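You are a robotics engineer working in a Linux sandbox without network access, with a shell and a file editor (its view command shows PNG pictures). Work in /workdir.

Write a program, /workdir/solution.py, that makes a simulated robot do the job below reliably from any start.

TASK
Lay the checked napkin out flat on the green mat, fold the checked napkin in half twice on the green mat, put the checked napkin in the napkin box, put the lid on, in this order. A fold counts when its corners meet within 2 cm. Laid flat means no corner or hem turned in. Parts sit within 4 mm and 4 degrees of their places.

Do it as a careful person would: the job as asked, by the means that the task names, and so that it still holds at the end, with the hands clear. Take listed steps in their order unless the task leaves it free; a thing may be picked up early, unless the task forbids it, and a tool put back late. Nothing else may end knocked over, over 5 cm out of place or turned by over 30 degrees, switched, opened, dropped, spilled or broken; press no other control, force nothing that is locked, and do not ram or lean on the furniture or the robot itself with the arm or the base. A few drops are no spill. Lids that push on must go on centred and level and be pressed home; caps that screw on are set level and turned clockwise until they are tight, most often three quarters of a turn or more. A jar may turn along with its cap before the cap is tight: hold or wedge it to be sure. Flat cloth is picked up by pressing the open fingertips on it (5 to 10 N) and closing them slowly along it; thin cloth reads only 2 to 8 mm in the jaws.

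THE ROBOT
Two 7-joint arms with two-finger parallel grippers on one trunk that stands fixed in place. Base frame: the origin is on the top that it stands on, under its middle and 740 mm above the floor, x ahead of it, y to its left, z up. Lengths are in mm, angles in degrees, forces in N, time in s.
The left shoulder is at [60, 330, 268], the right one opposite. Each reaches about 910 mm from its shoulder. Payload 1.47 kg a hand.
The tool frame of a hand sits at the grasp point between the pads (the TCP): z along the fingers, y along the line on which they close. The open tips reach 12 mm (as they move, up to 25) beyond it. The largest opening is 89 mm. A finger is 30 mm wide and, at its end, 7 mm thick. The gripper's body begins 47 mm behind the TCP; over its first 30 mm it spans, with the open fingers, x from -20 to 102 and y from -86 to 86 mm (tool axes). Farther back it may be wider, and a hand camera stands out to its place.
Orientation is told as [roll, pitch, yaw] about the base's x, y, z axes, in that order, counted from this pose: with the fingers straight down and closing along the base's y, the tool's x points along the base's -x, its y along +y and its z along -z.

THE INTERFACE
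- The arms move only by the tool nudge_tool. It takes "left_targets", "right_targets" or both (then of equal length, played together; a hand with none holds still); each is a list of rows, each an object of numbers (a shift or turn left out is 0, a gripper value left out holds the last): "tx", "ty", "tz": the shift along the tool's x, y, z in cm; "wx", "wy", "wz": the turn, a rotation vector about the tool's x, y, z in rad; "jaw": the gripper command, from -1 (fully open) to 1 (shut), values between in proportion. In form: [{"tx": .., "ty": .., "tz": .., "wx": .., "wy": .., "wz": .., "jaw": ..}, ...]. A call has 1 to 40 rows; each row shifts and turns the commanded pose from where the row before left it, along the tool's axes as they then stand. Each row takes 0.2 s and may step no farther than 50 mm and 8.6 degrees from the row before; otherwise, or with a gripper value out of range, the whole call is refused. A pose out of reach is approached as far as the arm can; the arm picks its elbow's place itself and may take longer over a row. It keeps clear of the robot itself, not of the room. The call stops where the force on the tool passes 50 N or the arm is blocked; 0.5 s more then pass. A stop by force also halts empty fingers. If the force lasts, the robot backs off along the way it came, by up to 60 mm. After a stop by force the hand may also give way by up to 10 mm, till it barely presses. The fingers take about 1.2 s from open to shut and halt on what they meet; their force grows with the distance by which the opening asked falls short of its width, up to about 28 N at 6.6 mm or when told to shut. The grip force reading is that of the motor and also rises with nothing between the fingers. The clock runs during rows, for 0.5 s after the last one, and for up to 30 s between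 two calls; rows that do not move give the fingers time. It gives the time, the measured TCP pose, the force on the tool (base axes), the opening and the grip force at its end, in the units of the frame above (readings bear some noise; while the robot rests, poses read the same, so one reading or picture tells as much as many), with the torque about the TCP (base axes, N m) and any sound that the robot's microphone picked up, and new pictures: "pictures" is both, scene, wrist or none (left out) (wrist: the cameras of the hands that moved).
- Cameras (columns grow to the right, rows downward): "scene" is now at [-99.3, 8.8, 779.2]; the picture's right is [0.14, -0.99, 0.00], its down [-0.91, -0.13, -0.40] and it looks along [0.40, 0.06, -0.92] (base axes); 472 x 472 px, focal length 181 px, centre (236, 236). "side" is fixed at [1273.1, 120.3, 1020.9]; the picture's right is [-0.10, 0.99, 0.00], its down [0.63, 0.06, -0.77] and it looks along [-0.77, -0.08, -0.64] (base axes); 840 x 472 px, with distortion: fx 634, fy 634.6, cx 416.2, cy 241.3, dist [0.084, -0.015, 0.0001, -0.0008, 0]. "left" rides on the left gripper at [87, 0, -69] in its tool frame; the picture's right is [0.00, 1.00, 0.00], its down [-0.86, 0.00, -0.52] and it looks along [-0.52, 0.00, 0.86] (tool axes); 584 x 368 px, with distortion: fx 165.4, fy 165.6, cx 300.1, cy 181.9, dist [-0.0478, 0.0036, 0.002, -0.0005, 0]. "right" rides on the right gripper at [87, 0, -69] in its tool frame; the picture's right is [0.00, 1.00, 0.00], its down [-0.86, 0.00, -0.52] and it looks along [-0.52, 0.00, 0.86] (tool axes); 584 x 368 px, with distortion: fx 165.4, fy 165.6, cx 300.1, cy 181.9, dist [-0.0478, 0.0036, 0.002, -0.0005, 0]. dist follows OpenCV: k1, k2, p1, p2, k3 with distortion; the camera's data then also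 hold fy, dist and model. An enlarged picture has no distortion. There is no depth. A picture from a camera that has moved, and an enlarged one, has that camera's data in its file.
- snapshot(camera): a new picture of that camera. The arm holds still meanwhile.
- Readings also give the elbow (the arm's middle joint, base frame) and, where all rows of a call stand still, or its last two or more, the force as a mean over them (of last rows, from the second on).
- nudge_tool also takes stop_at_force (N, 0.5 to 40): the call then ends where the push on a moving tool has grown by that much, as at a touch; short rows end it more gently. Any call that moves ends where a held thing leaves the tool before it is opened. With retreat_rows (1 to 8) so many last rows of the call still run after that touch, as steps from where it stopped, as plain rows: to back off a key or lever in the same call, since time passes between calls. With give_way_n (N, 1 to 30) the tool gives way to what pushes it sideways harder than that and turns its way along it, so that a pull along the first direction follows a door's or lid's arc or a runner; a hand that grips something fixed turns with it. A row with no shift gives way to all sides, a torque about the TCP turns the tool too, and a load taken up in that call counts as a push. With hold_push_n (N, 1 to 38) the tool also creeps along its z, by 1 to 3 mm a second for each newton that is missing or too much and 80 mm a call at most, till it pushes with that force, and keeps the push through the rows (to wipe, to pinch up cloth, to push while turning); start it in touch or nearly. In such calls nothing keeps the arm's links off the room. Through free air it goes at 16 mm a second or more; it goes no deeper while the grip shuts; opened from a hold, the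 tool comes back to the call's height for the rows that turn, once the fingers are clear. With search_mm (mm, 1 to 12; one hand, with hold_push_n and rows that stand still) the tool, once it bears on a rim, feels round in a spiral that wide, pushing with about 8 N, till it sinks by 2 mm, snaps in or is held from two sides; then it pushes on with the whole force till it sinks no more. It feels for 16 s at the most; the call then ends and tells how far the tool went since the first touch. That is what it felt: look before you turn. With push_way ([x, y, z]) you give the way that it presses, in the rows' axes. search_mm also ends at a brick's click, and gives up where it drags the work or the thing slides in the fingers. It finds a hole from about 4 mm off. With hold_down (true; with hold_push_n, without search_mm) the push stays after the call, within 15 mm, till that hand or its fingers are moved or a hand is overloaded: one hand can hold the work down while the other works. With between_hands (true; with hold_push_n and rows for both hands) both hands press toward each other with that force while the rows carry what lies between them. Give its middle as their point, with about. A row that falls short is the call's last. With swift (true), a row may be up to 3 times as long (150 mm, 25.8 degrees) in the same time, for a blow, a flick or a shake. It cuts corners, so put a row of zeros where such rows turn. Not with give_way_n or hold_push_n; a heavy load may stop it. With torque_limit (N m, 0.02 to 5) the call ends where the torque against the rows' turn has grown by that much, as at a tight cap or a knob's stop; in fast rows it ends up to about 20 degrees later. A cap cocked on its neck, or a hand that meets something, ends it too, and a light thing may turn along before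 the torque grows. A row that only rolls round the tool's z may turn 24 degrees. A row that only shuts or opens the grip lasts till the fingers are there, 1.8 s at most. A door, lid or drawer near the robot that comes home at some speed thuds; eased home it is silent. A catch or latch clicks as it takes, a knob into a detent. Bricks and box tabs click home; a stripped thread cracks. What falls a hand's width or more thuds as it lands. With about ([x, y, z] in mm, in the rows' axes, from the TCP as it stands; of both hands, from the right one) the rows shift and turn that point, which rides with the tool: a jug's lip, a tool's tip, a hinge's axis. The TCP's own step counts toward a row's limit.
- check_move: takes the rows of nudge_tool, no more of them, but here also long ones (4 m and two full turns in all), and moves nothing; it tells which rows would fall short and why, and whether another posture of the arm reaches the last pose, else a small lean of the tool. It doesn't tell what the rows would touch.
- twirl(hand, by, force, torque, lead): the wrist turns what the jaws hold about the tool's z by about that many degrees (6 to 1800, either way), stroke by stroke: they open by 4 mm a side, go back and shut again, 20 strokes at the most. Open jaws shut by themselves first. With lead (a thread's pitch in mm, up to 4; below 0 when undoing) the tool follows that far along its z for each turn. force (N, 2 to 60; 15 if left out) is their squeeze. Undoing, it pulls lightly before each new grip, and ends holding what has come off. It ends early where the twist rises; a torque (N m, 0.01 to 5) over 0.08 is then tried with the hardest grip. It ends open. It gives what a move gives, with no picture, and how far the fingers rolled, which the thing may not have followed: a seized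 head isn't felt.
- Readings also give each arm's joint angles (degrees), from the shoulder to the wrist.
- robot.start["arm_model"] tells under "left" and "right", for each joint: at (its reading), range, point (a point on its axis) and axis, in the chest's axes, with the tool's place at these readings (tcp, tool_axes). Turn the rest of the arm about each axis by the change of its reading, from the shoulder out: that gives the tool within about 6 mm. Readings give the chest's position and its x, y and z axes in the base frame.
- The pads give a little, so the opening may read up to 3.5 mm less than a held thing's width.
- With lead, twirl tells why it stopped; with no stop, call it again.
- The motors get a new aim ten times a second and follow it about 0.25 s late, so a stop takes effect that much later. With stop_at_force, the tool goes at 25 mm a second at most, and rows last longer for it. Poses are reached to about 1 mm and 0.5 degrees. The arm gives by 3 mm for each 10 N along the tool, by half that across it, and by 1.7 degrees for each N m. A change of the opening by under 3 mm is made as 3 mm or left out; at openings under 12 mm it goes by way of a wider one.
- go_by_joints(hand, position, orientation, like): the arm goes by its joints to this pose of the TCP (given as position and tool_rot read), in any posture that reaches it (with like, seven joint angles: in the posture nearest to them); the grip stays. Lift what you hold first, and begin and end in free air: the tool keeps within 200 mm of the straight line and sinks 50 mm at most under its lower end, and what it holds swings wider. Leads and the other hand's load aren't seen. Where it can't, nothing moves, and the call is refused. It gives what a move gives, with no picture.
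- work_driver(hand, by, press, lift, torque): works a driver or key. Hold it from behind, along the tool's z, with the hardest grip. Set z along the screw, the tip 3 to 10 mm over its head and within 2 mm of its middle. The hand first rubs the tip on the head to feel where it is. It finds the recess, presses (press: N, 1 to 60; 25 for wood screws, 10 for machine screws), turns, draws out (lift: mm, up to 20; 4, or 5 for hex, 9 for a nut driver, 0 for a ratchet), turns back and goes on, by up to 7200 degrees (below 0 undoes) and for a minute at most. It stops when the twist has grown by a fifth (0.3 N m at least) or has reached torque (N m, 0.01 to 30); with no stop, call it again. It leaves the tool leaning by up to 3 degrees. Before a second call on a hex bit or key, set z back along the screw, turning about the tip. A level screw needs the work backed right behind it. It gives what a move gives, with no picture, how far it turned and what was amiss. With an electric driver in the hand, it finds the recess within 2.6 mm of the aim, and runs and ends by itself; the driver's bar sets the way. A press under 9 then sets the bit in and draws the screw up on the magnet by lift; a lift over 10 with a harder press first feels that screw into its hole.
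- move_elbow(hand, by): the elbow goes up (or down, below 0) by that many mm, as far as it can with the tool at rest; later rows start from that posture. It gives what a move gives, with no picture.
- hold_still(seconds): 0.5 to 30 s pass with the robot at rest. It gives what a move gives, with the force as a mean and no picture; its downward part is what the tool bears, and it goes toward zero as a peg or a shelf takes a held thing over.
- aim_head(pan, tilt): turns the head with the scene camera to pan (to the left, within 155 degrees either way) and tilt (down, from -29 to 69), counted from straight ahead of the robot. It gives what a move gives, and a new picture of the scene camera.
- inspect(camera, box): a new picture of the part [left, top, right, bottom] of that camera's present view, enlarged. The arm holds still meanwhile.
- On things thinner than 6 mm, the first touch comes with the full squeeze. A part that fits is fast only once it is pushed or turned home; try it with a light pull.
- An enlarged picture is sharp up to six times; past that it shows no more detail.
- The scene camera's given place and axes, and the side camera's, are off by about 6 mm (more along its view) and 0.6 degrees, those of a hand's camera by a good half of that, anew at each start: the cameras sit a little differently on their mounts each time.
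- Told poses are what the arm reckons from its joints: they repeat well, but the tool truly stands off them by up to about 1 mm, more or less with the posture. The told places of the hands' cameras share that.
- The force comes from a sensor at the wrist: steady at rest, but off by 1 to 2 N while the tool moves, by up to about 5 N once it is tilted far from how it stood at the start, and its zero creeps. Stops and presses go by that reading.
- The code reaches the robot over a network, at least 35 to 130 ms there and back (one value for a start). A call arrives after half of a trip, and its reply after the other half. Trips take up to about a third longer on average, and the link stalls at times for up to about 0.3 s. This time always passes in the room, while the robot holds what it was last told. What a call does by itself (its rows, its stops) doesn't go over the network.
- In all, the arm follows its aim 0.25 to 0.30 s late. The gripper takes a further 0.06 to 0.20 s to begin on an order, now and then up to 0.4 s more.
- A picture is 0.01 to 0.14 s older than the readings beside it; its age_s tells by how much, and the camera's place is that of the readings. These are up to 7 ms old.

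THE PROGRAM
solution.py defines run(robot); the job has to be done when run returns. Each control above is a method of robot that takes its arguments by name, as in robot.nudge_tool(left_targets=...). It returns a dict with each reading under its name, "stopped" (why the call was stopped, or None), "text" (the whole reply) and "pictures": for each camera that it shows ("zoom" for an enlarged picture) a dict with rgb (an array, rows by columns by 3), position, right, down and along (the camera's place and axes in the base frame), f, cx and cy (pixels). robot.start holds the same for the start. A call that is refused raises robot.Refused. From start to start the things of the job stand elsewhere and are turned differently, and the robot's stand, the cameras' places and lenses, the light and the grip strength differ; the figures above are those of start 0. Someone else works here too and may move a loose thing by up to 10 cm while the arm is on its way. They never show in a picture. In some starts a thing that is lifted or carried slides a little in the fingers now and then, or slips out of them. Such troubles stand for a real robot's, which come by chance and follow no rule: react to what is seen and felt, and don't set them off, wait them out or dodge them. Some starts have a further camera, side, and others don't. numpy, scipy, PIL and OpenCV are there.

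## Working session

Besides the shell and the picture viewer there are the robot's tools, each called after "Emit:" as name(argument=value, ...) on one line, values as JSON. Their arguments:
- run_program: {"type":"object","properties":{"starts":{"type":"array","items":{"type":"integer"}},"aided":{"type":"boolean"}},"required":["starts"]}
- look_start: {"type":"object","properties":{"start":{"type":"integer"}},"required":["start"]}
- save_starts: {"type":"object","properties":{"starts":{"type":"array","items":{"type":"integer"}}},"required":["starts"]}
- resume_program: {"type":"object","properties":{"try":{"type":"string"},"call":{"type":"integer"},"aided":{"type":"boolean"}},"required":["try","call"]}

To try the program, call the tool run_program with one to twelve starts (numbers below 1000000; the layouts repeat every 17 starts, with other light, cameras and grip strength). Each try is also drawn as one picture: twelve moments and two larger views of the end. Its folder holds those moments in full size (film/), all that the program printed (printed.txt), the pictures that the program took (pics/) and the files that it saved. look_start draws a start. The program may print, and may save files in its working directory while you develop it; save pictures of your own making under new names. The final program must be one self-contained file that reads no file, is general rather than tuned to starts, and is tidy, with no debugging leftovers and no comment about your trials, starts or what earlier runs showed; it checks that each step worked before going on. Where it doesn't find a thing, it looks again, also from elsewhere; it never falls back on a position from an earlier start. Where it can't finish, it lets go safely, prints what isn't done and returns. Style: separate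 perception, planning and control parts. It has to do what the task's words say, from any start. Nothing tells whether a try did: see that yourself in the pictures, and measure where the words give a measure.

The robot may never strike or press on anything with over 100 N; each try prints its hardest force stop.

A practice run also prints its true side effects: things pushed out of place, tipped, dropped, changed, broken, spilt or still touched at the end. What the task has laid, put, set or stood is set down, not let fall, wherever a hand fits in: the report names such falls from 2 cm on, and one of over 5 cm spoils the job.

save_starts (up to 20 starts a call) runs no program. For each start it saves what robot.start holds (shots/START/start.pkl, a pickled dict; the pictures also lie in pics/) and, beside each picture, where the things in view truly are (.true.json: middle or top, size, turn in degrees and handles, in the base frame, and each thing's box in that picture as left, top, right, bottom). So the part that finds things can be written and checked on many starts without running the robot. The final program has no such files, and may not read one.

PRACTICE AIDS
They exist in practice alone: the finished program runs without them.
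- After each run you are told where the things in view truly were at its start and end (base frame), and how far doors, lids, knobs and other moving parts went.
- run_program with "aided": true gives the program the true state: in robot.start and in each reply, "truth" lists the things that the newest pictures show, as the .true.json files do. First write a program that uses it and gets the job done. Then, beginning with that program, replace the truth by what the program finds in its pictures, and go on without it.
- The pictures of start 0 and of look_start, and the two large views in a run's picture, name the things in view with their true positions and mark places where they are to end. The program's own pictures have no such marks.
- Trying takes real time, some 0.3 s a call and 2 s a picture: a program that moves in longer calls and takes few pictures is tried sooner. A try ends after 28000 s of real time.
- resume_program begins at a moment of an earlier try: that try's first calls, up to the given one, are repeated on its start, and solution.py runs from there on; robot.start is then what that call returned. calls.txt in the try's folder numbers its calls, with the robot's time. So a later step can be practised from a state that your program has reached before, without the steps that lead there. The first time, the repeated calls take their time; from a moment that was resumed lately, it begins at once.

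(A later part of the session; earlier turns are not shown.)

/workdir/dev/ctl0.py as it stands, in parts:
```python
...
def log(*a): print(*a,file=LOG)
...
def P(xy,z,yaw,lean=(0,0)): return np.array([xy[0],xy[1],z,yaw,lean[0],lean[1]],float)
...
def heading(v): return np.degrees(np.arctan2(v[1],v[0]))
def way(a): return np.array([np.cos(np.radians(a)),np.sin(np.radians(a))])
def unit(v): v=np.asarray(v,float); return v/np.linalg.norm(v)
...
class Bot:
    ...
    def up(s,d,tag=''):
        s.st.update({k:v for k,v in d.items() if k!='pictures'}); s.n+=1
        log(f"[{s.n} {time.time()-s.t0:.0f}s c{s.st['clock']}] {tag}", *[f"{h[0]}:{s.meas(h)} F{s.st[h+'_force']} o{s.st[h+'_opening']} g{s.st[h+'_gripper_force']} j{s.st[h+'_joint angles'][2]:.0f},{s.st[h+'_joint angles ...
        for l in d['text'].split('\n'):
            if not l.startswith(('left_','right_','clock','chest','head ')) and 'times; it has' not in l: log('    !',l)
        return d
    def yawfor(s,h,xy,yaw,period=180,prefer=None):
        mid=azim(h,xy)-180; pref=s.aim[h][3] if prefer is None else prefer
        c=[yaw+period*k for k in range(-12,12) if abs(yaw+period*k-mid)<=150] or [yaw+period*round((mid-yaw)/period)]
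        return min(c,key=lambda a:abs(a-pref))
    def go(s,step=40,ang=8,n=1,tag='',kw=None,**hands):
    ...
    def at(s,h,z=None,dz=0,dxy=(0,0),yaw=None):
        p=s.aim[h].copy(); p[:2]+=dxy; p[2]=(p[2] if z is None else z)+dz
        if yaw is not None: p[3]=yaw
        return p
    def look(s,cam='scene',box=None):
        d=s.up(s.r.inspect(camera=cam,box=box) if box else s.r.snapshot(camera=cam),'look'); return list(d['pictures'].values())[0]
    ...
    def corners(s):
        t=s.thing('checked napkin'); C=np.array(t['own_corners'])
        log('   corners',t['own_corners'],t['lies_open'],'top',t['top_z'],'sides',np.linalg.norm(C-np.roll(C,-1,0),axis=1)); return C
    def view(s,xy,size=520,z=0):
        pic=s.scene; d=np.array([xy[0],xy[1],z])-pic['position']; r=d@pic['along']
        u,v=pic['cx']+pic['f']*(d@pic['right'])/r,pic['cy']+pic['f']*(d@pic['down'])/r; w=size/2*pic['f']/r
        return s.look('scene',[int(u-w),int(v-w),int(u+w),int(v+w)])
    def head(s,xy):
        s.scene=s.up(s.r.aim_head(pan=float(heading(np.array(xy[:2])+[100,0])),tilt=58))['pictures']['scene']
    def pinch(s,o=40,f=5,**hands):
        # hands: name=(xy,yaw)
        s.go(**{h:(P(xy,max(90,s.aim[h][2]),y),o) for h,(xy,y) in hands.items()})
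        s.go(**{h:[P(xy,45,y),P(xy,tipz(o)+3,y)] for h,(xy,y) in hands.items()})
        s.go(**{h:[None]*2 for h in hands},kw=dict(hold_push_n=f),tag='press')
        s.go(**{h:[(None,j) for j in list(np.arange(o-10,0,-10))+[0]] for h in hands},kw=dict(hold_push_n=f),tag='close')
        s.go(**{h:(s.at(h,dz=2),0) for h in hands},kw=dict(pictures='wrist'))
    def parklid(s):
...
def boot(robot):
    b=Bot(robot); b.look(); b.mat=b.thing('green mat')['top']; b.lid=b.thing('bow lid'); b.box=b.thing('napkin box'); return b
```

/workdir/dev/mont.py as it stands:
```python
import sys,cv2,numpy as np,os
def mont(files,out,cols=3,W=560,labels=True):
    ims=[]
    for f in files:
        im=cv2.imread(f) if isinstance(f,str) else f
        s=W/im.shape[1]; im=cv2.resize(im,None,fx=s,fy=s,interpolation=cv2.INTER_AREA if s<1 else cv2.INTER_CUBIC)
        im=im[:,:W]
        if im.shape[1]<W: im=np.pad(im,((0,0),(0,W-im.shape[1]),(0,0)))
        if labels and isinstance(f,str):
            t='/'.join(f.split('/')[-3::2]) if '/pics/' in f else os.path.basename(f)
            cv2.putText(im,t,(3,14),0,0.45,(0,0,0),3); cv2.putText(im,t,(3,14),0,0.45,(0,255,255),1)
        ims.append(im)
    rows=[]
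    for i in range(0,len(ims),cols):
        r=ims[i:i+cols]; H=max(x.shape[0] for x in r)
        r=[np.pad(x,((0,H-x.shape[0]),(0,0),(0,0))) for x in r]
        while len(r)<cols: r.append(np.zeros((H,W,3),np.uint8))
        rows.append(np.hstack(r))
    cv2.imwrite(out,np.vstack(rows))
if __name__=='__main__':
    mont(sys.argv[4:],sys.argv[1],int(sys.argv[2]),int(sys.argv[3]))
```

```bash
cd /workdir; cat runs/004_start7/log.txt | sed 's/l:.*r:/r:/' | cut -c1-230; for s in 3 6 9 0 12 14 15; do echo $s; grep -E 'corners|!' runs/004_start$s/log.txt | cut -c1-200; done;  python3 dev/mont.py v/m.png 4 420 $(for s in 7 3 6 9 0 12 14 15; do P=runs/004_start$s/pics; ls $P/*_zoom.png | sed -n '2p;4p'; done)
```

```text
[1 1s c0.0] look r:[455.   82.3 278.3   0.1  -0.1  -0. ] F[0.0, 0.0, 0.0] o88.7 g0.0 j4,-133
    ! taken
[2 6s c5.4]  r:[ 466.9 -303.2  250.6 -180.9    0.2   -0.1] F[0.1, 0.2, 0.0] o70.0 g0.2 j-12,7
    ! left joints allow a turn about the tool's z of: [270.0, -260.0]
    ! right joints allow a turn about the tool's z of: [170.0, -190.0]
[3 9s c7.2]  r:[ 466.9 -303.    48.7 -180.7    0.1   -0. ] F[-0.1, 0.4, -0.3] o70.0 g0.0 j-12,2
    ! right joints allow a turn about the tool's z of: [180.0, -180.0]
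[4 12s c9.3]  r:[ 466.8 -302.7   48.7 -181.1    0.1   -0. ] F[-0.3, 0.2, 0.6] o44.8 g24.7 j-12,2
    ! right joints allow a turn about the tool's z of: [180.0, -180.0]
[5 29s c13.0]  r:[ 541.1 -439.7   51.  -180.1    0.1   -0.1] F[-0.1, 0.2, -0.6] o44.8 g24.4 j-19,-21
    ! right joints allow a turn about the tool's z of: [230.0, -200.0]
[6 32s c15.1]  r:[ 539.9 -440.    49.6 -180.1    0.1   -0.1] F[0.0, 0.3, 0.2] o70.0 g0.1 j-19,-21
    ! right joints allow a turn about the tool's z of: [230.0, -200.0]
[7 35s c16.9]  r:[ 539.7 -440.   250.3 -180.1   -0.1    0. ] F[0.2, 0.1, 0.5] o70.0 g0.0 j-22,-14
    ! right joints allow a turn about the tool's z of: [190.0, -160.0]
[8 38s c18.3]  r:[ 540.2 -439.7  250.4 -180.1   -0.1    0.1] F[0.0, 0.4, 0.0] o70.0 g0.0 j-22,-14
{'name': 'bow lid', 'centre': [541.0, -440.0, 22.0], 'size': [212.0, 212.0, 44.0], 'yaw': 90.0, 'tilt': 0, 'foot_top_z': [0.0, 44.0]}
   corners [[469.0, -28.0, 4.0], [386.0, 41.0, 1.0], [404.0, 44.0, 28.0], [352.0, -124.0, 5.0]] 0.22 top 58.0 sides [108.   32.6 177.4 151.3]
[9 41s c21.6]  r:[ 355.6 -102.3  250.  -280.8   -0.4   -0.2] F[0.0, 0.2, 0.1] o40.0 g0.1 j16,133
    ! right joints allow a turn about the tool's z of: [80.0, -360.0]
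[10 44s c23.6]  r:[ 355.1 -102.5   27.2 -281.     0.     0.2] F[0.1, 0.2, 0.4] o40.0 g0.1 j19,142
    ! right joints allow a turn about the tool's z of: [30.0, -360.0]
[11 49s c24.7] press r:[ 356.2 -102.3   25.2 -281.     0.1   -0. ] F[-0.6, -0.6, 5.6] o40.0 g0.1 j19,143
    ! right joints allow a turn about the tool's z of: [30.0, -360.0]
    resync right [ 0.   0.1 -2.  -0.1  0.1 -0. ]
[12 93s c36.6] close r:[ 356.5 -101.7   25.9 -280.9    0.2   -0.4] F[0.0, 0.4, 4.7] o2.0 g9.9 j19,143
    ! right joints allow a turn about the tool's z of: [30.0, -360.0]
    resync right [ 0.3  0.6  2.4  0.1  0.1 -0.3]
[13 99s c37.4]  r:[ 355.4 -102.9   26.3 -280.9    0.1   -0.2] F[0.1, 0.3, 0.7] o1.6 g9.2 j19,142
    ! right joints allow a turn about the tool's z of: [30.0, -360.0]
[14 113s c40.5]  r:[ 416.2  -88.8  469.1 -281.    -0.4    0.3] F[-0.1, -0.3, 0.0] o2.0 g9.4 j19,134
    ! right joints allow a turn about the tool's z of: [40.0, -310.0]
[15 114s c40.5] look r:[ 416.2  -88.8  469.1 -281.    -0.4    0.3] F[-0.1, -0.3, 0.0] o2.0 g9.4 j19,134
   corners [[422.0, -102.0, 178.0], [442.0, -10.0, 76.0], [431.0, -113.0, 196.0], [394.0, -97.0, 426.0]] 0.13 top 453.0 sides [138.8 158.5 233.5 249.6]
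[16 119s c42.0]  r:[ 416.6  -89.3  469.5 -281.    -0.4    0.3] F[0.4, 0.2, 0.4] o2.0 g9.2 j19,134
    ! right joints allow a turn about the tool's z of: [40.0, -310.0]
[17 120s c42.0] look r:[ 416.6  -89.3  469.5 -281.    -0.4    0.3] F[0.4, 0.2, 0.4] o2.0 g9.2 j19,134
   corners [[404.0, -100.0, 180.0], [417.0, -10.0, 76.0], [428.0, -110.0, 197.0], [394.0, -98.0, 426.0]] 0.14 top 454.0 sides [138.1 157.4 231.8 246.2]
[18 141s c48.4]  r:[ 413.6 -310.5   50.2 -280.9   -0.3    0.5] F[0.2, 0.2, 0.5] o2.0 g9.6 j1,105
    ! right joints allow a turn about the tool's z of: [70.0, -280.0]
[19 142s c48.4] look r:[ 413.6 -310.5   50.2 -280.9   -0.3    0.5] F[0.2, 0.2, 0.5] o2.0 g9.6 j1,105
   corners [[409.0, -121.0, 1.0], [432.0, 53.0, 12.0], [432.0, -150.0, 1.0], [398.0, -318.0, 1.0]] 0.44 top 51.0 sides [175.9 203.3 171.4 197.3]
[20 149s c50.2]  r:[ 413.9 -310.4   50.3 -280.9   -0.3    0.4] F[0.0, 0.1, 0.4] o50.0 g0.1 j1,105
    ! right joints allow a turn about the tool's z of: [70.0, -280.0]
[21 152s c52.5]  r:[ 415.4 -419.2  300.5 -281.    -0.2    0.4] F[0.0, 0.1, 0.1] o50.0 g0.0 j-10,91
    ! right joints allow a turn about the tool's z of: [90.0, -330.0]
[22 153s c52.5] look r:[ 415.4 -419.2  300.5 -281.    -0.2    0.4] F[0.0, 0.1, 0.1] o50.0 g0.0 j-10,91
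   corners [[409.0, -121.0, 1.0], [432.0, 53.0, 12.0], [432.0, -149.0, 1.0], [428.0, -331.0, 1.0]] 0.46 top 50.0 sides [175.9 202.3 182.  210.9]
3
    ! taken
    ! left joints allow a turn about the tool's z of: [270.0, -260.0]
    ! right joints allow a turn about the tool's z of: [200.0, -300.0]
    ! right joints allow a turn about the tool's z of: [130.0, -230.0]
    ! right joints allow a turn about the tool's z of: [130.0, -230.0]
    ! right joints allow a turn about the tool's z of: [230.0, -160.0]
    ! right joints allow a turn about the tool's z of: [230.0, -160.0]
    ! right joints allow a turn about the tool's z of: [190.0, -170.0]
   corners [[391.0, -25.0, 1.0], [338.0, 65.0, 1.0], [356.0, 58.0, 36.0], [243.0, -88.0, 6.0]] 0.22 top 60.0 sides [104.4  40.  187.  160.9]
    ! right joints allow a turn about the tool's z of: [220.0, -240.0]
    ! right joints allow a turn about the tool's z of: [180.0, -170.0]
    ! right joints allow a turn about the tool's z of: [170.0, -170.0]
    ! right joints allow a turn about the tool's z of: [170.0, -170.0]
    ! right joints allow a turn about the tool's z of: [170.0, -170.0]
    ! right joints allow a turn about the tool's z of: [250.0, -170.0]
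   corners [[311.0, -40.0, 197.0], [391.0, -63.0, 96.0], [316.0, -111.0, 194.0], [298.0, -114.0, 441.0]] 0.13 top 456.0 sides [130.9 132.4 247.7 255.3]
    ! right joints allow a turn about the tool's z of: [250.0, -170.0]
   corners [[307.0, -32.0, 199.0], [378.0, -41.0, 94.0], [312.0, -107.0, 194.0], [297.0, -113.0, 442.0]] 0.12 top 456.0 sides [127.1 136.8 248.5 256.3]
    ! right joints allow a turn about the tool's z of: [250.0, -170.0]
   corners [[314.0, -49.0, 6.0], [384.0, 21.0, 5.0], [273.0, -140.0, 1.0], [300.0, -335.0, 22.0]] 0.37 top 44.0 sides [ 99.  195.6 198.  286.8]
    ! right joints allow a turn about the tool's z of: [250.0, -170.0]
    ! right joints allow a turn about the tool's z of: [340.0, -190.0]
   corners [[315.0, -48.0, 6.0], [384.0, 21.0, 5.0], [273.0, -140.0, 1.0], [315.0, -343.0, 2.0]] 0.38 top 44.0 sides [ 97.6 195.6 207.3 295. ]
6
    ! taken
    ! left joints allow a turn about the tool's z of: [270.0, -260.0]
    ! right joints allow a turn about the tool's z of: [260.0, -220.0]
    ! right joints allow a turn about the tool's z of: [190.0, -150.0]
    ! right joints allow a turn about the tool's z of: [190.0, -150.0]
    ! right joints allow a turn about the tool's z of: [240.0, -180.0]
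    ! right joints allow a turn about the tool's z of: [240.0, -180.0]
    ! right joints allow a turn about the tool's z of: [210.0, -150.0]
   corners [[555.0, -121.0, 1.0], [481.0, -41.0, 1.0], [477.0, -62.0, 49.0], [447.0, -227.0, 1.0]] 0.23 top 57.0 sides [109.   52.5 174.4 151.3]
    ! right joints allow a turn about the tool's z of: [60.0, -300.0]
    ! right joints allow a turn about the tool's z of: [60.0, -340.0]
    ! right joints allow a turn about the tool's z of: [60.0, -340.0]
    ! right joints allow a turn about the tool's z of: [60.0, -340.0]
    ! right joints allow a turn about the tool's z of: [60.0, -340.0]
    ! right joints allow a turn about the tool's z of: [60.0, -300.0]
   corners [[395.0, -250.0, 190.0], [415.0, -158.0, 69.0], [448.0, -274.0, 180.0], [413.0, -257.0, 440.0]] 0.13 top 457.0 sides [153.3 163.9 262.9 250.7]
    ! right joints allow a turn about the tool's z of: [60.0, -300.0]
   corners [[384.0, -248.0, 191.0], [388.0, -159.0, 68.0], [451.0, -266.0, 179.0], [413.0, -257.0, 440.0]] 0.13 top 457.0 sides [151.9 166.6 263.9 250.8]
    ! right joints allow a turn about the tool's z of: [90.0, -250.0]
   corners [[384.0, -238.0, 1.0], [367.0, -104.0, 2.0], [454.0, -252.0, 5.0], [411.0, -479.0, 21.0]] 0.39 top 41.0 sides [135.1 171.7 231.6 243.3]
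    ! right joints allow a turn about the tool's z of: [90.0, -250.0]
    ! right joints allow a turn about the tool's z of: [100.0, -250.0]
   corners [[384.0, -239.0, 1.0], [367.0, -104.0, 2.0], [454.0, -251.0, 5.0], [415.0, -482.0, 1.0]] 0.4 top 39.0 sides [136.1 170.8 234.3 245. ]
9
    ! taken
    ! left joints allow a turn about the tool's z of: [270.0, -260.0]
    ! right joints allow a turn about the tool's z of: [170.0, -300.0]
    ! right joints allow a turn about the tool's z of: [160.0, -260.0]
    ! right joints allow a turn about the tool's z of: [160.0, -260.0]
    ! right joints allow a turn about the tool's z of: [240.0, -150.0]
    ! right joints allow a turn about the tool's z of: [240.0, -150.0]
    ! right joints allow a turn about the tool's z of: [200.0, -160.0]
   corners [[401.0, -113.0, 1.0], [350.0, -38.0, 0.0], [375.0, -25.0, 16.0], [212.0, -136.0, 1.0]] 0.21 top 63.0 sides [ 90.7  32.4 197.8 190.4]
    ! right joints allow a turn about the tool's z of: [210.0, -270.0]
    ! right joints allow a turn about the tool's z of: [190.0, -190.0]
    ! right joints allow a turn about the tool's z of: [180.0, -190.0]
    ! right joints allow a turn about the tool's z of: [180.0, -190.0]
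    ! right joints allow a turn about the tool's z of: [190.0, -190.0]
    ! right joints allow a turn about the tool's z of: [250.0, -190.0]
   corners [[281.0, -158.0, 212.0], [407.0, -93.0, 98.0], [292.0, -159.0, 193.0], [302.0, -149.0, 461.0]] 0.17 top 468.0 sides [181.9 163.1 268.4 250. ]
    ! right joints allow a turn about the tool's z of: [250.0, -190.0]
   corners [[280.0, -146.0, 211.0], [374.0, -93.0, 93.0], [304.0, -154.0, 191.0], [301.0, -149.0, 461.0]] 0.14 top 468.0 sides [159.9 135.  270.1 250.9]
    ! right joints allow a turn about the tool's z of: [250.0, -180.0]
   corners [[297.0, -185.0, 1.0], [360.0, -8.0, 13.0], [331.0, -160.0, 2.0], [302.0, -369.0, 42.0]] 0.36 top 56.0 sides [188.3 155.1 214.8 188.6]
    ! right joints allow a turn about the tool's z of: [250.0, -180.0]
    ! right joints allow a turn about the tool's z of: [330.0, -200.0]
   corners [[297.0, -185.0, 1.0], [360.0, -8.0, 13.0], [331.0, -160.0, 1.0], [328.0, -388.0, 1.0]] 0.39 top 43.0 sides [188.3 155.2 228.  205.4]
0
    ! taken
    ! left joints allow a turn about the tool's z of: [270.0, -260.0]
    ! right joints allow a turn about the tool's z of: [240.0, -290.0]
    ! right joints allow a turn about the tool's z of: [170.0, -240.0]
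    ! right joints allow a turn about the tool's z of: [170.0, -240.0]
    ! right joints allow a turn about the tool's z of: [210.0, -140.0]
    ! right joints allow a turn about the tool's z of: [210.0, -140.0]
    ! right joints allow a turn about the tool's z of: [210.0, -150.0]
   corners [[425.0, -148.0, 1.0], [345.0, -53.0, 2.0], [364.0, -71.0, 24.0], [268.0, -219.0, 1.0]] 0.2 top 53.0 sides [124.2  34.2 177.9 172.3]
    ! right joints allow a turn about the tool's z of: [220.0, -240.0]
    ! right joints allow a turn about the tool's z of: [110.0, -200.0]
    ! right joints allow a turn about the tool's z of: [110.0, -200.0]
    ! right joints allow a turn about the tool's z of: [110.0, -200.0]
    ! right joints allow a turn about the tool's z of: [120.0, -200.0]
    ! right joints allow a turn about the tool's z of: [280.0, -250.0]
   corners [[247.0, -238.0, 160.0], [250.0, -185.0, 69.0], [297.0, -140.0, 226.0], [255.0, -204.0, 445.0]] 0.13 top 464.0 sides [105.4 169.9 232.  287.1]
    ! right joints allow a turn about the tool's z of: [280.0, -250.0]
   corners [[245.0, -229.0, 160.0], [292.0, -159.0, 69.0], [289.0, -130.0, 228.0], [255.0, -204.0, 446.0]] 0.12 top 464.0 sides [124.1 161.7 232.7 287.3]
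    ! right joints allow a turn about the tool's z of: [180.0, -140.0]
   corners [[296.0, -224.0, 1.0], [293.0, -72.0, 1.0], [280.0, -181.0, 40.0], [254.0, -423.0, 26.0]] 0.36 top 48.0 sides [152.  116.5 243.8 204.9]
    ! right joints allow a turn about the tool's z of: [180.0, -140.0]
    ! right joints allow a turn about the tool's z of: [360.0, -170.0]
   corners [[296.0, -224.0, 1.0], [293.0, -72.0, 1.0], [280.0, -180.0, 40.0], [240.0, -424.0, 13.0]] 0.36 top 49.0 sides [152.  115.6 248.7 208. ]
12
    ! taken
    ! left joints allow a turn about the tool's z of: [270.0, -260.0]
    ! right joints allow a turn about the tool's z of: [260.0, -220.0]
    ! right joints allow a turn about the tool's z of: [200.0, -150.0]
    ! right joints allow a turn about the tool's z of: [200.0, -150.0]
    ! right joints allow a turn about the tool's z of: [200.0, -150.0]
    ! stopped in row 6 (right hand): the held thing left the tool; the commanded pose is now the measured one
    ! right joints allow a turn about the tool's z of: [200.0, -150.0]
    ! right joints allow a turn about the tool's z of: [210.0, -210.0]
   corners [[325.0, -36.0, 7.0], [257.0, 25.0, 1.0], [266.0, 30.0, 20.0], [156.0, -124.0, 1.0]] 0.21 top 59.0 sides [ 91.5  21.6 190.2 190.6]
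    ! right joints allow a turn about the tool's z of: [230.0, -260.0]
    ! right joints allow a turn about the tool's z of: [0.0, -230.0]
    ! right joints allow a turn about the tool's z of: [10.0, -230.0]
    ! right joints allow a turn about the tool's z of: [10.0, -230.0]
    ! right joints allow a turn about the tool's z of: [10.0, -230.0]
    ! right joints allow a turn about the tool's z of: [260.0, -250.0]
   corners [[205.0, -157.0, 163.0], [346.0, -169.0, 54.0], [346.0, -118.0, 200.0], [266.0, -141.0, 444.0]] 0.14 top 464.0 sides [178.6 154.7 257.8 288. ]
    ! right joints allow a turn about the tool's z of: [260.0, -250.0]
   corners [[196.0, -151.0, 165.0], [315.0, -136.0, 47.0], [309.0, -99.0, 194.0], [265.0, -141.0, 444.0]] 0.13 top 464.0 sides [168.3 151.7 257.3 287.6]
    ! right joints allow a turn about the tool's z of: [170.0, -160.0]
   corners [[213.0, -166.0, 1.0], [373.0, -50.0, 1.0], [330.0, -111.0, 2.0], [264.0, -361.0, 25.0]] 0.32 top 45.0 sides [197.6  74.6 259.6 203. ]
    ! right joints allow a turn about the tool's z of: [170.0, -160.0]
    ! right joints allow a turn about the tool's z of: [360.0, -190.0]
   corners [[213.0, -166.0, 1.0], [373.0, -50.0, 1.0], [330.0, -111.0, 1.0], [249.0, -355.0, 1.0]] 0.31 top 42.0 sides [197.6  74.6 257.1 192.4]
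14
    ! taken
    ! left joints allow a turn about the tool's z of: [270.0, -260.0]
    ! right joints allow a turn about the tool's z of: [280.0, -190.0]
    ! right joints allow a turn about the tool's z of: [220.0, -130.0]
    ! right joints allow a turn about the tool's z of: [220.0, -130.0]
    ! right joints allow a turn about the tool's z of: [240.0, -180.0]
    ! right joints allow a turn about the tool's z of: [240.0, -180.0]
    ! right joints allow a turn about the tool's z of: [240.0, -140.0]
   corners [[499.0, -215.0, 1.0], [413.0, -126.0, 1.0], [421.0, -163.0, 52.0], [374.0, -323.0, 3.0]] 0.25 top 53.0 sides [123.8  63.5 173.8 165.2]
    ! right joints allow a turn about the tool's z of: [140.0, -360.0]
    ! right joints allow a turn about the tool's z of: [60.0, -280.0]
    ! right joints allow a turn about the tool's z of: [60.0, -280.0]
    ! right joints allow a turn about the tool's z of: [60.0, -280.0]
    ! right joints allow a turn about the tool's z of: [60.0, -280.0]
    ! right joints allow a turn about the tool's z of: [60.0, -300.0]
   corners [[370.0, -248.0, 163.0], [422.0, -157.0, 42.0], [444.0, -268.0, 161.0], [413.0, -258.0, 456.0]] 0.13 top 456.0 sides [160.1 164.2 296.8 296.3]
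    ! right joints allow a turn about the tool's z of: [60.0, -300.0]
   corners [[372.0, -266.0, 164.0], [430.0, -170.0, 40.0], [464.0, -288.0, 168.0], [412.0, -259.0, 457.0]] 0.14 top 457.0 sides [167.2 177.4 295.1 295.8]
    ! right joints allow a turn about the tool's z of: [90.0, -260.0]
   corners [[393.0, -203.0, 1.0], [394.0, -68.0, 14.0], [462.0, -273.0, 1.0], [408.0, -479.0, 36.0]] 0.45 top 42.0 sides [135.6 216.4 215.8 278.6]
    ! right joints allow a turn about the tool's z of: [90.0, -260.0]
    ! right joints allow a turn about the tool's z of: [100.0, -300.0]
   corners [[393.0, -202.0, 1.0], [394.0, -68.0, 14.0], [462.0, -273.0, 1.0], [406.0, -480.0, 1.0]] 0.46 top 41.0 sides [134.6 216.4 214.4 278.3]
15
    ! taken
    ! left joints allow a turn about the tool's z of: [270.0, -260.0]
    ! right joints allow a turn about the tool's z of: [190.0, -150.0]
    ! right joints allow a turn about the tool's z of: [240.0, -160.0]
    ! right joints allow a turn about the tool's z of: [240.0, -160.0]
    ! right joints allow a turn about the tool's z of: [240.0, -170.0]
    ! right joints allow a turn about the tool's z of: [240.0, -170.0]
    ! right joints allow a turn about the tool's z of: [230.0, -140.0]
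   corners [[619.0, -196.0, 7.0], [552.0, -105.0, 1.0], [579.0, -123.0, 8.0], [471.0, -268.0, 2.0]] 0.21 top 64.0 sides [113.2  33.2 180.9 164.7]
    ! right joints allow a turn about the tool's z of: [220.0, -130.0]
    ! right joints allow a turn about the tool's z of: [260.0, -170.0]
    ! right joints allow a turn about the tool's z of: [260.0, -170.0]
    ! right joints allow a turn about the tool's z of: [260.0, -170.0]
    ! right joints allow a turn about the tool's z of: [260.0, -170.0]
    ! right joints allow a turn about the tool's z of: [220.0, -120.0]
   corners [[444.0, -290.0, 178.0], [512.0, -212.0, 79.0], [488.0, -314.0, 197.0], [450.0, -286.0, 436.0]] 0.15 top 455.0 sides [143.2 157.8 243.6 258.1]
    ! right joints allow a turn about the tool's z of: [220.0, -120.0]
   corners [[442.0, -287.0, 178.0], [505.0, -211.0, 76.0], [487.0, -312.0, 196.0], [450.0, -285.0, 436.0]] 0.14 top 455.0 sides [141.9 157.9 244.3 258.1]
    ! right joints allow a turn about the tool's z of: [300.0, -90.0]
   corners [[450.0, -304.0, 1.0], [503.0, -155.0, 3.0], [487.0, -365.0, 1.0], [454.0, -497.0, 12.0]] 0.35 top 57.0 sides [158.2 210.6 136.5 193.4]
    ! right joints allow a turn about the tool's z of: [300.0, -90.0]
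    ! right joints allow a turn about the tool's z of: [270.0, -80.0]
   corners [[449.0, -304.0, 1.0], [503.0, -155.0, 2.0], [487.0, -365.0, 1.0], [457.0, -498.0, 1.0]] 0.36 top 56.0 sides [158.5 210.6 136.3 194.2]
```

View /workdir/v/m.png

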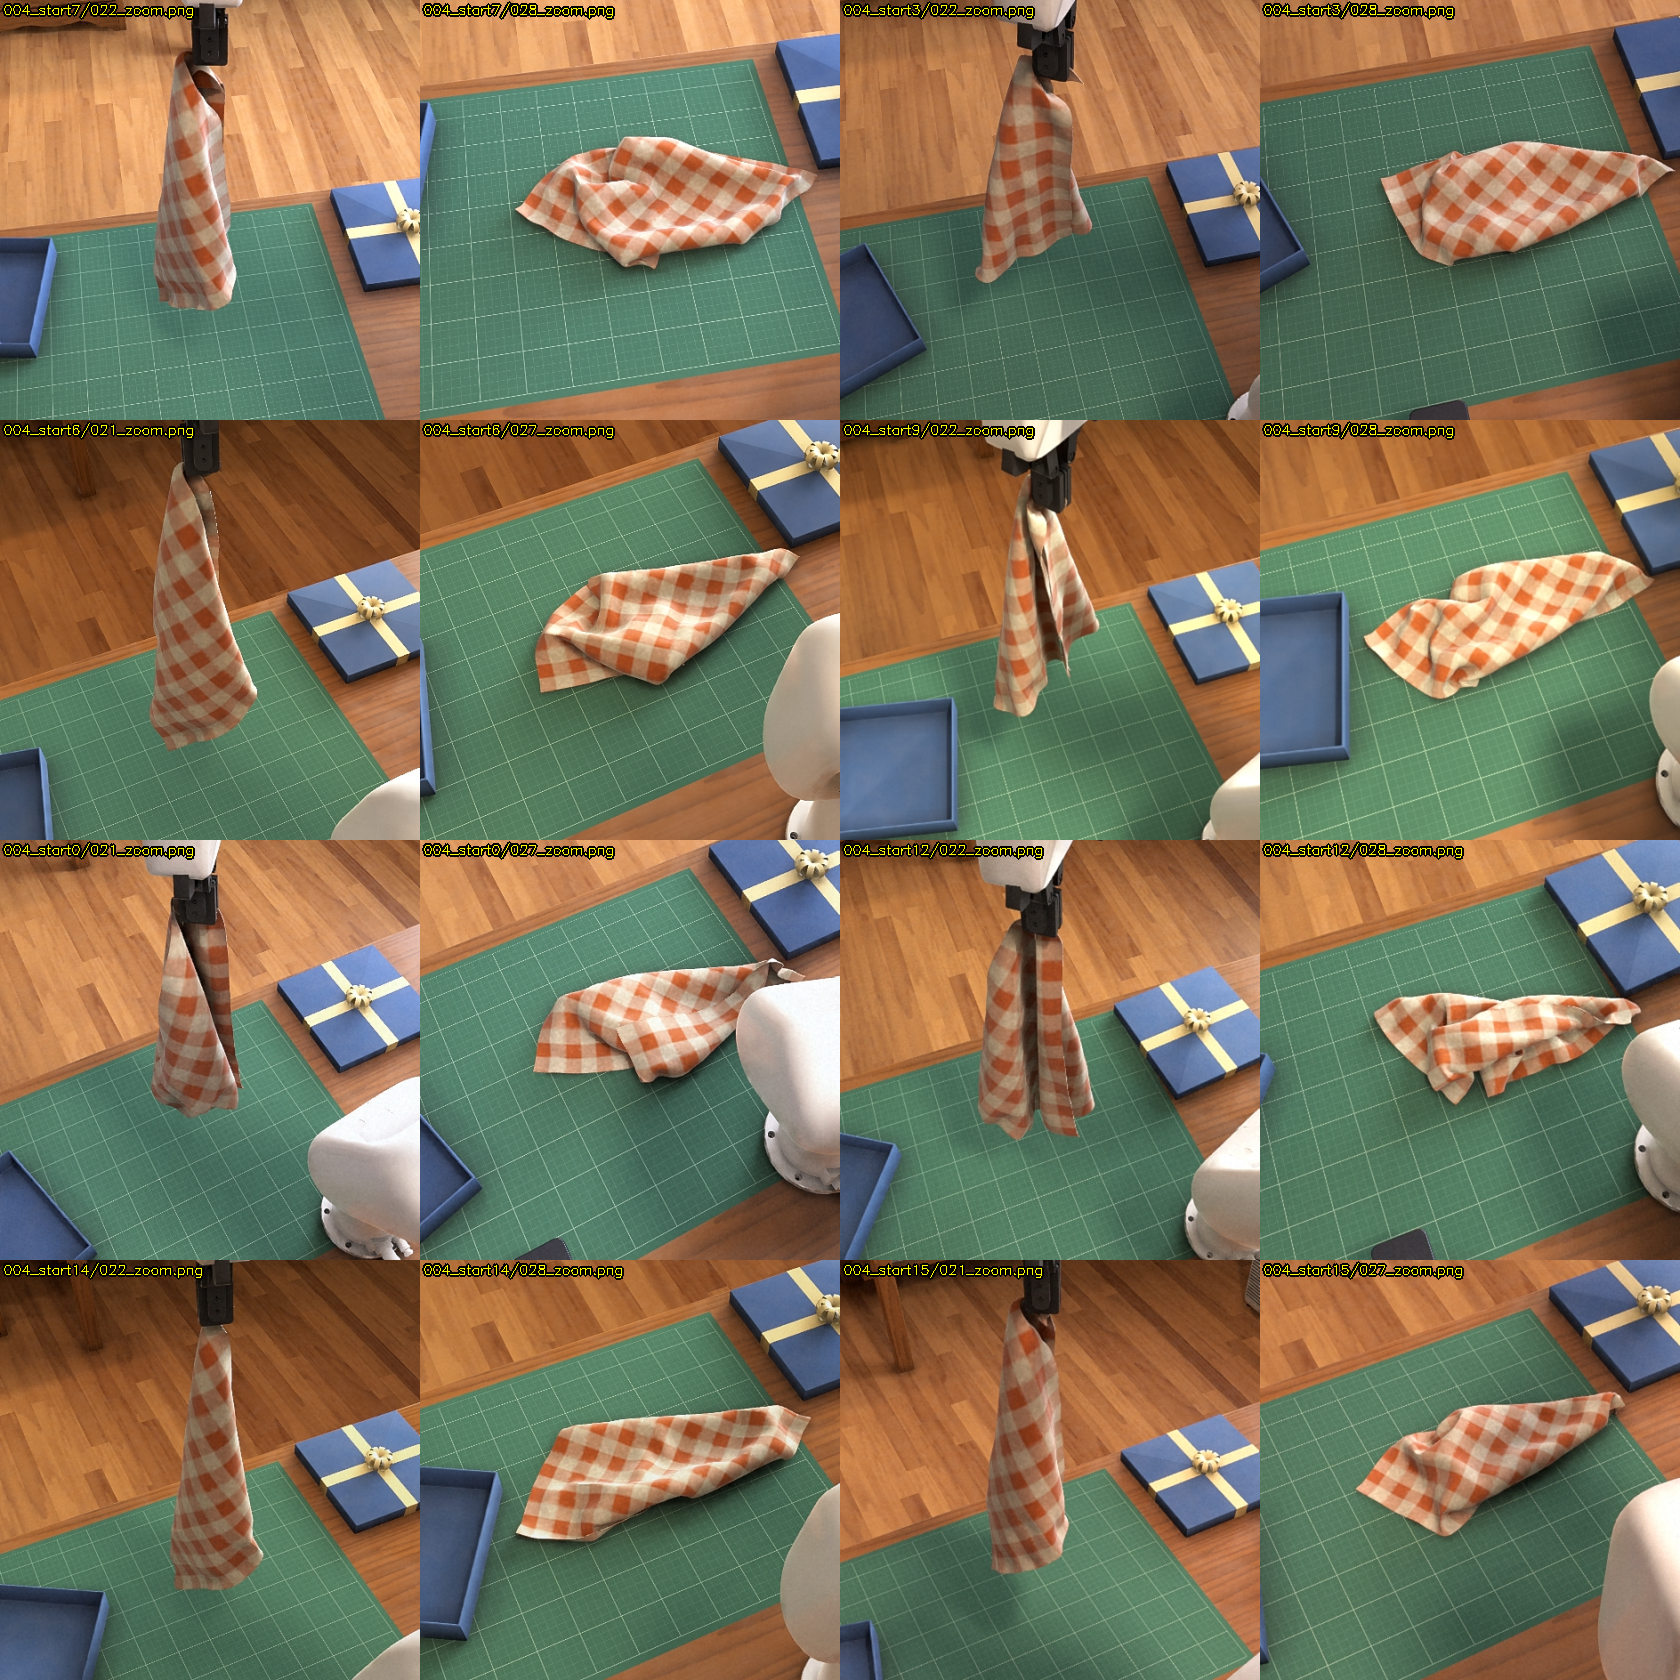

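```bash
cd /workdir; grep -h ' close ' runs/004_start*/log.txt | sed 's/l:.*r:/r:/' | cut -c1-150; grep -h ' press ' runs/004_start*/log.txt | cut -c1-22 | tr '\n' ' '
sed -i "s/and 'times; it has' not in l:/and 'times; it has' not in l and 'joints allow' not in l and l!='taken':/" dev/ctl0.py
cat >> dev/ctl0.py <<'EOF'
def project(p,Q):
    d=np.asarray(Q,float)-np.array(p['position'])
    z=d@np.array(p['along']); z=np.where(z>1,z,np.nan)
    return np.stack([p['f']*(d@np.array(p['right']))/z+p['cx'],p['f']*(d@np.array(p['down']))/z+p['cy']],-1)
def topview(p,c,hx=240,hy=330,z=0):
    X,Y=np.meshgrid(c[0]+hx-np.arange(2*hx),c[1]+hy-np.arange(2*hy),indexing='ij')
    uv=np.nan_to_num(project(p,np.stack([X,Y,np.full_like(X,z)],-1)),nan=-9).astype(np.float32)-0.5
    return cv2.remap(p['rgb'],uv[...,0],uv[...,1],cv2.INTER_CUBIC)
def outline(b,im,c,hx=240,hy=330):
    f=im.astype(np.float32); m=((f[...,0]-f[...,1])/(f.sum(2)+20)>-0.02)&(f[...,0]>f[...,2]*0.95)&(f.sum(2)>20)
    X,Y=np.meshgrid(c[0]+hx-np.arange(2*hx),c[1]+hy-np.arange(2*hy),indexing='ij')
    m&=(abs(X-b.mat[0])<218)&(abs(Y-b.mat[1])<292)
    m=cv2.morphologyEx(m.astype(np.uint8),cv2.MORPH_OPEN,np.ones((3,3)))
    cs=max(cv2.findContours(m,cv2.RETR_EXTERNAL,cv2.CHAIN_APPROX_NONE)[0],key=cv2.contourArea)[:,0]
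    return np.stack([c[0]+hx-cs[:,1],c[1]+hy-cs[:,0]],1)
def survey(b,name,first=None):
    W=b.W
    b.go(left=[b.at('left',z=max(150,b.aim['left'][2])),(P([330,400],280,-180),89)],right=[b.at('right',z=max(150,b.aim['right'][2])),(P(W+[-70,0],370,-180,(0,-12)),89)],step=50,ang=8.5)
    pic=b.look('right',[160,10,424,210]); im=topview(pic,W); cv2.imwrite(f'top_{name}.png',im[:,:,::-1]); log('SURVEY',name)
    return outline(b,im,W),b.corners()
def parkbox(b):
    c=np.array(b.box['centre'][:2]); yaw=b.box['yaw']; t=np.array([max(c[0],340),max(c[1],b.W[1]+390)])
    a=min([yaw+90*k for k in range(4)],key=lambda a:-way(a)@unit([1,0]))
    g=c+way(a)*99.5; y=b.yawfor('left',g,a+90,prefer=-200)
    b.go(left=[(P(g,200,y),24),P(g,70,y),P(g,38,y)]); b.go(left=(None,0))
    g2=g+t-c
    b.go(left=[P(g,46,y),P(g2,46,y),P(g2,38,y)],step=25,kw=dict(pictures='wrist')); b.go(left=(None,24)); b.go(left=P(g2,200,y))
def stretch(b,most=50):
    d=unit(b.aim['left'][:2]-b.aim['right'][:2])
    b.go(left=b.at('left',dxy=d*most/2),right=b.at('right',dxy=-d*most/2),step=3,kw=dict(stop_at_force=2.0),tag='stretch')
    return np.linalg.norm(b.aim['left'][:2]-b.aim['right'][:2])
def pair(b,mid,z,gap,yl,yr,lean=(0,0)):
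    return P(mid+[0,gap/2],z,yl,lean),P(mid-[0,gap/2],z,yr,lean)
def both(b,L,**k): return b.go(left=[l for l,r in L],right=[r for l,r in L],**k)
EOF
cp dev/ctl0.py solution.py
cat >> solution.py <<'EOF'
def run(robot):
    b=boot(robot); b.parklid(); m=np.array(b.mat[:2]); W=b.W=np.array([np.clip(400,m[0]-40,m[0]+40),np.clip(0,m[1]-70,m[1]+70)])
    parkbox(b); b.head(W)
    O,C=survey(b,'0'); c=O.mean(0)
    d=unit(c[:2]-C[3][:2]); g=C[3][:2]+d*20
    y=b.yawfor('right',g,heading(d),prefer=-200)
    b.pinch(right=(g,y))
    b.go(right=[P(g,200,y),P(W+[0,100],470,y),P(W+[0,100],400,y),P(W+[0,-70],170,y),P(W+[0,-190],32,y)],step=35)
    b.go(right=(None,40))
    O,C=survey(b,'1')
    i=np.argmin(np.linalg.norm(O-C[1][:2],axis=1)); cand=[]
    for sg in (1,-1):
        j=i
        while np.linalg.norm(O[j%len(O)]-O[i])<70: j+=sg
        q=O[j%len(O)]; e=unit(q-O[i]); n=np.array([-e[1],e[0]]); n*=np.sign(n@(O.mean(0)-q))
        k=np.arange(i,j,sg)%len(O); cand.append((np.abs((O[k]-O[i])@n).max(),q,n))
    _,q,n=min(cand,key=lambda t:t[0]); gl=q+n*15
    d=unit(O.mean(0)-C[3][:2]); gr=C[3][:2]+d*22
    yl=b.yawfor('left',gl,heading(gl-gr)+90,prefer=-180); yr=b.yawfor('right',gr,heading(d)+0,prefer=-270)
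    b.pinch(left=(gl,yl),right=(gr,yr))
    rot=90-heading(gl-gr); yl+=rot; yr+=rot
    both(b,[(b.at('left',z=120),b.at('right',z=120)),pair(b,W+[70,0],310,315,yl,yr)])
    gap=stretch(b,70)-6; log('GAP',gap); b.view(W,500,200); b.corners()
    both(b,[pair(b,W+[70,0],260,gap,yl,yr),pair(b,W+[-20,0],130,gap,yl,yr),pair(b,W+[-120,0],32,gap,yl,yr)],step=25)
    b.go(left=(None,40),right=(None,40))
    O,C=survey(b,'2')
    k=0 if C[0][0]>C[2][0] else 2
    e=unit(C[k][:2]-C[3][:2]); n=np.array([-e[1],e[0]]); n*=np.sign(n@(O.mean(0)-C[3][:2]))
    gl=C[k][:2]-e*18+n*20; gr=C[3][:2]+e*22+n*12
    yl=b.yawfor('left',gl,heading(e)+90,prefer=-220); yr=b.yawfor('right',gr,heading(e)+90,prefer=-220)
    b.pinch(left=(gl,yl),right=(gr,yr))
    rot=90-heading(gl-gr); yl+=rot; yr+=rot
    both(b,[(b.at('left',z=150),b.at('right',z=150)),pair(b,W+[-90,0],380,240,yl,yr)])
    gap=stretch(b,70)-4; log('GAP',gap); b.view(W,500,200); b.corners()
    both(b,[pair(b,W+[-130,0],310,gap,yl,yr),pair(b,W+[-10,0],180,gap,yl,yr),pair(b,W+[140,0],30,gap,yl,yr)],step=25)
    b.view(W); b.corners()
    b.go(left=(None,40),right=(None,40))
    O,C=survey(b,'3')
EOF
```

```text
[12 69s c27.0] close r:[ 282.4 -201.    26.5 -126.4   -0.1   -0.1] F[0.1, -0.5, 4.8] o2.0 g28.4 j31,-36
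[12 65s c29.6] close r:[ 170.2 -106.9   26.2 -130.     0.    -0.3] F[0.5, 0.7, 5.1] o2.1 g8.1 j47,-8
[12 79s c31.5] close r:[ 380.4 -301.4   26.1 -284.7   -0.    -0.4] F[-0.1, 0.6, 5.1] o1.9 g5.7 j1,110
[12 51s c27.0] close r:[ 484.7 -249.1   26.6 -123.     0.2   -0.1] F[0.4, -0.4, 5.6] o2.4 g9.5 j-5,-48
[12 87s c30.3] close r:[ 256.   -68.2   26.5 -124.7    0.2    0.1] F[0.0, 0.6, 5.0] o2.3 g6.0 j25,-3
[12 61s c26.9] close r:[ 452.8 -205.7   28.3 -281.1    0.2   -0.4] F[-2.0, -1.1, 9.3] o6.7 g21.6 j14,123
[12 93s c36.6] close r:[ 356.5 -101.7   25.9 -280.9    0.2   -0.4] F[0.0, 0.4, 4.7] o2.0 g9.9 j19,143
[12 79s c32.1] close r:[ 230.5 -123.    25.9 -144.8    0.1   -0. ] F[-2.2, -2.3, 12.9] o2.4 g10.5 j31,4
[11 52s c23.9] press l [11 35s c22.4] press l [11 48s c24.1] press l [11 41s c24.5] press l [11 49s c23.3] press l [11 45s c23.8] press l [11 49s c24.7] press l [11 55s c24.8] press l 
```

Emit:
run_program(starts=[7,3,0,4,14,15], aided=true)

```text
start 7: the program ran to its end; ended at 124 s after 49 calls; force stops 0; side effects: none; picture: runs/005_start7/film.png
truly, at the start (base frame, mm): checked napkin middle [375.0, -5.0, 21.0], its own corners [[469.0, -28.0, 4.0], [386.0, 41.0, 1.0], [404.0, 44.0, 28.0], [352.0, -124.0, 5.0]], 22% lying open; green mat top [415.0, 0.0, 0.0], turned 90.0 degrees; napkin box top [516.0, 263.0, 4.0], turned -10.0 degrees; napkin box middle [516.0, 263.0, 20.0], turned -10.0 degrees; bow lid middle [467.0, -303.0, 22.0], turned 89.0 degrees
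truly, at the end (base frame, mm): checked napkin middle [410.0, 0.0, 4.0], its own corners [[560.0, 132.0, 12.0], [258.0, 153.0, 1.0], [315.0, -143.0, 3.0], [538.0, -143.0, 1.0]], 80% lying open; green mat top [415.0, 0.0, 0.0], turned 90.0 degrees; napkin box top [516.0, 390.0, 4.0], turned -10.0 degrees; napkin box middle [516.0, 390.0, 20.0], turned -10.0 degrees; bow lid middle [541.0, -441.0, 22.0], turned 90.0 degrees

start 3: the program ran to its end; ended at 121 s after 49 calls; force stops 0; side effects: none; picture: runs/005_start3/film.png
truly, at the start (base frame, mm): checked napkin middle [316.0, 19.0, 19.0], its own corners [[391.0, -25.0, 1.0], [338.0, 65.0, 1.0], [356.0, 58.0, 36.0], [243.0, -88.0, 6.0]], 22% lying open; green mat top [315.0, 0.0, 0.0], turned 90.0 degrees; napkin box top [345.0, 248.0, 4.0], turned -158.0 degrees; napkin box middle [345.0, 248.0, 20.0], turned -158.0 degrees; bow lid middle [368.0, -260.0, 22.0], turned -38.0 degrees
truly, at the end (base frame, mm): checked napkin middle [361.0, 4.0, 2.0], its own corners [[511.0, 139.0, 13.0], [213.0, 151.0, 4.0], [205.0, -151.0, 1.0], [505.0, -133.0, 1.0]], 91% lying open; green mat top [315.0, 0.0, 0.0], turned 90.0 degrees; napkin box top [345.0, 389.0, 4.0], turned -158.0 degrees; napkin box middle [345.0, 389.0, 20.0], turned -158.0 degrees; bow lid middle [439.0, -440.0, 22.0], turned 0.0 degrees

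start 0: the program ran to its end; ended at 135 s after 49 calls; force stops 1, the hardest at 50 N; side effects: none; picture: runs/005_start0/film.png
truly, at the start (base frame, mm): checked napkin middle [336.0, -126.0, 21.0], its own corners [[425.0, -151.0, 1.0], [345.0, -53.0, 2.0], [364.0, -71.0, 24.0], [273.0, -226.0, 24.0]], 20% lying open; green mat top [265.0, -100.0, 0.0], turned 90.0 degrees; napkin box top [253.0, 158.0, 4.0], turned -163.0 degrees; napkin box middle [253.0, 158.0, 20.0], turned -163.0 degrees; bow lid middle [307.0, -322.0, 22.0], turned -24.0 degrees
truly, at the end (base frame, mm): checked napkin middle [329.0, -43.0, 4.0], its own corners [[467.0, 105.0, 1.0], [184.0, 73.0, 32.0], [196.0, -98.0, 8.0], [450.0, -164.0, 13.0]], 73% lying open; green mat top [265.0, -100.0, 0.0], turned 90.0 degrees; napkin box top [185.0, 179.0, 4.0], turned -165.0 degrees; napkin box middle [185.0, 179.0, 20.0], turned -165.0 degrees; bow lid middle [391.0, -540.0, 22.0], turned 0.0 degrees

start 4: the program ran to its end; ended at 106 s after 49 calls; force stops 0; side effects: none; picture: runs/005_start4/film.png
truly, at the start (base frame, mm): checked napkin middle [270.0, 39.0, 20.0], its own corners [[358.0, 31.0, 5.0], [271.0, 86.0, 1.0], [282.0, 94.0, 1.0], [211.0, -85.0, 1.0]], 21% lying open; green mat top [265.0, 50.0, 0.0], turned 90.0 degrees; napkin box top [288.0, 306.0, 4.0], turned -10.0 degrees; napkin box middle [288.0, 306.0, 20.0], turned -10.0 degrees; bow lid middle [280.0, -213.0, 22.0], turned -101.0 degrees
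truly, at the end (base frame, mm): checked napkin middle [313.0, -9.0, 2.0], its own corners [[464.0, 128.0, 1.0], [152.0, 139.0, 5.0], [169.0, -167.0, 1.0], [464.0, -139.0, 1.0]], 90% lying open; green mat top [265.0, 50.0, 0.0], turned 90.0 degrees; napkin box top [339.0, 390.0, 4.0], turned -10.0 degrees; napkin box middle [339.0, 390.0, 20.0], turned -10.0 degrees; bow lid middle [390.0, -390.0, 22.0], turned -90.0 degrees

start 14: the program ran to its end; ended at 121 s after 49 calls; force stops 0; side effects: none; picture: runs/005_start14/film.png
truly, at the start (base frame, mm): checked napkin middle [410.0, -187.0, 19.0], its own corners [[499.0, -215.0, 1.0], [413.0, -126.0, 1.0], [421.0, -163.0, 52.0], [374.0, -323.0, 3.0]], 25% lying open; green mat top [415.0, -150.0, 0.0], turned 90.0 degrees; napkin box top [431.0, 63.0, 4.0], turned -30.0 degrees; napkin box middle [431.0, 63.0, 20.0], turned -30.0 degrees; bow lid middle [411.0, -434.0, 22.0], turned 27.0 degrees
truly, at the end (base frame, mm): checked napkin middle [414.0, -83.0, 2.0], its own corners [[560.0, 64.0, 15.0], [259.0, 68.0, 7.0], [273.0, -244.0, 1.0], [557.0, -228.0, 1.0]], 91% lying open; green mat top [415.0, -150.0, 0.0], turned 90.0 degrees; napkin box top [430.0, 310.0, 4.0], turned -30.0 degrees; napkin box middle [430.0, 310.0, 20.0], turned -30.0 degrees; bow lid middle [460.0, -493.0, 22.0], turned 10.0 degrees

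start 15: the program ran to its end; ended at 121 s after 49 calls; force stops 0; side effects: none; picture: runs/005_start15/film.png
truly, at the start (base frame, mm): checked napkin middle [538.0, -164.0, 21.0], its own corners [[619.0, -196.0, 7.0], [552.0, -105.0, 1.0], [579.0, -123.0, 8.0], [471.0, -268.0, 2.0]], 21% lying open; green mat top [465.0, -200.0, 0.0], turned 90.0 degrees; napkin box top [453.0, 89.0, 4.0], turned 167.0 degrees; napkin box middle [453.0, 89.0, 20.0], turned 167.0 degrees; bow lid middle [510.0, -434.0, 22.0], turned 98.0 degrees
truly, at the end (base frame, mm): checked napkin middle [436.0, -130.0, 3.0], its own corners [[587.0, 7.0, 9.0], [316.0, -15.0, 1.0], [311.0, -287.0, 8.0], [581.0, -256.0, 1.0]], 86% lying open; green mat top [465.0, -200.0, 0.0], turned 90.0 degrees; napkin box top [453.0, 260.0, 4.0], turned 167.0 degrees; napkin box middle [453.0, 260.0, 20.0], turned 167.0 degrees; bow lid middle [591.0, -640.0, 22.0], turned 91.0 degrees
```

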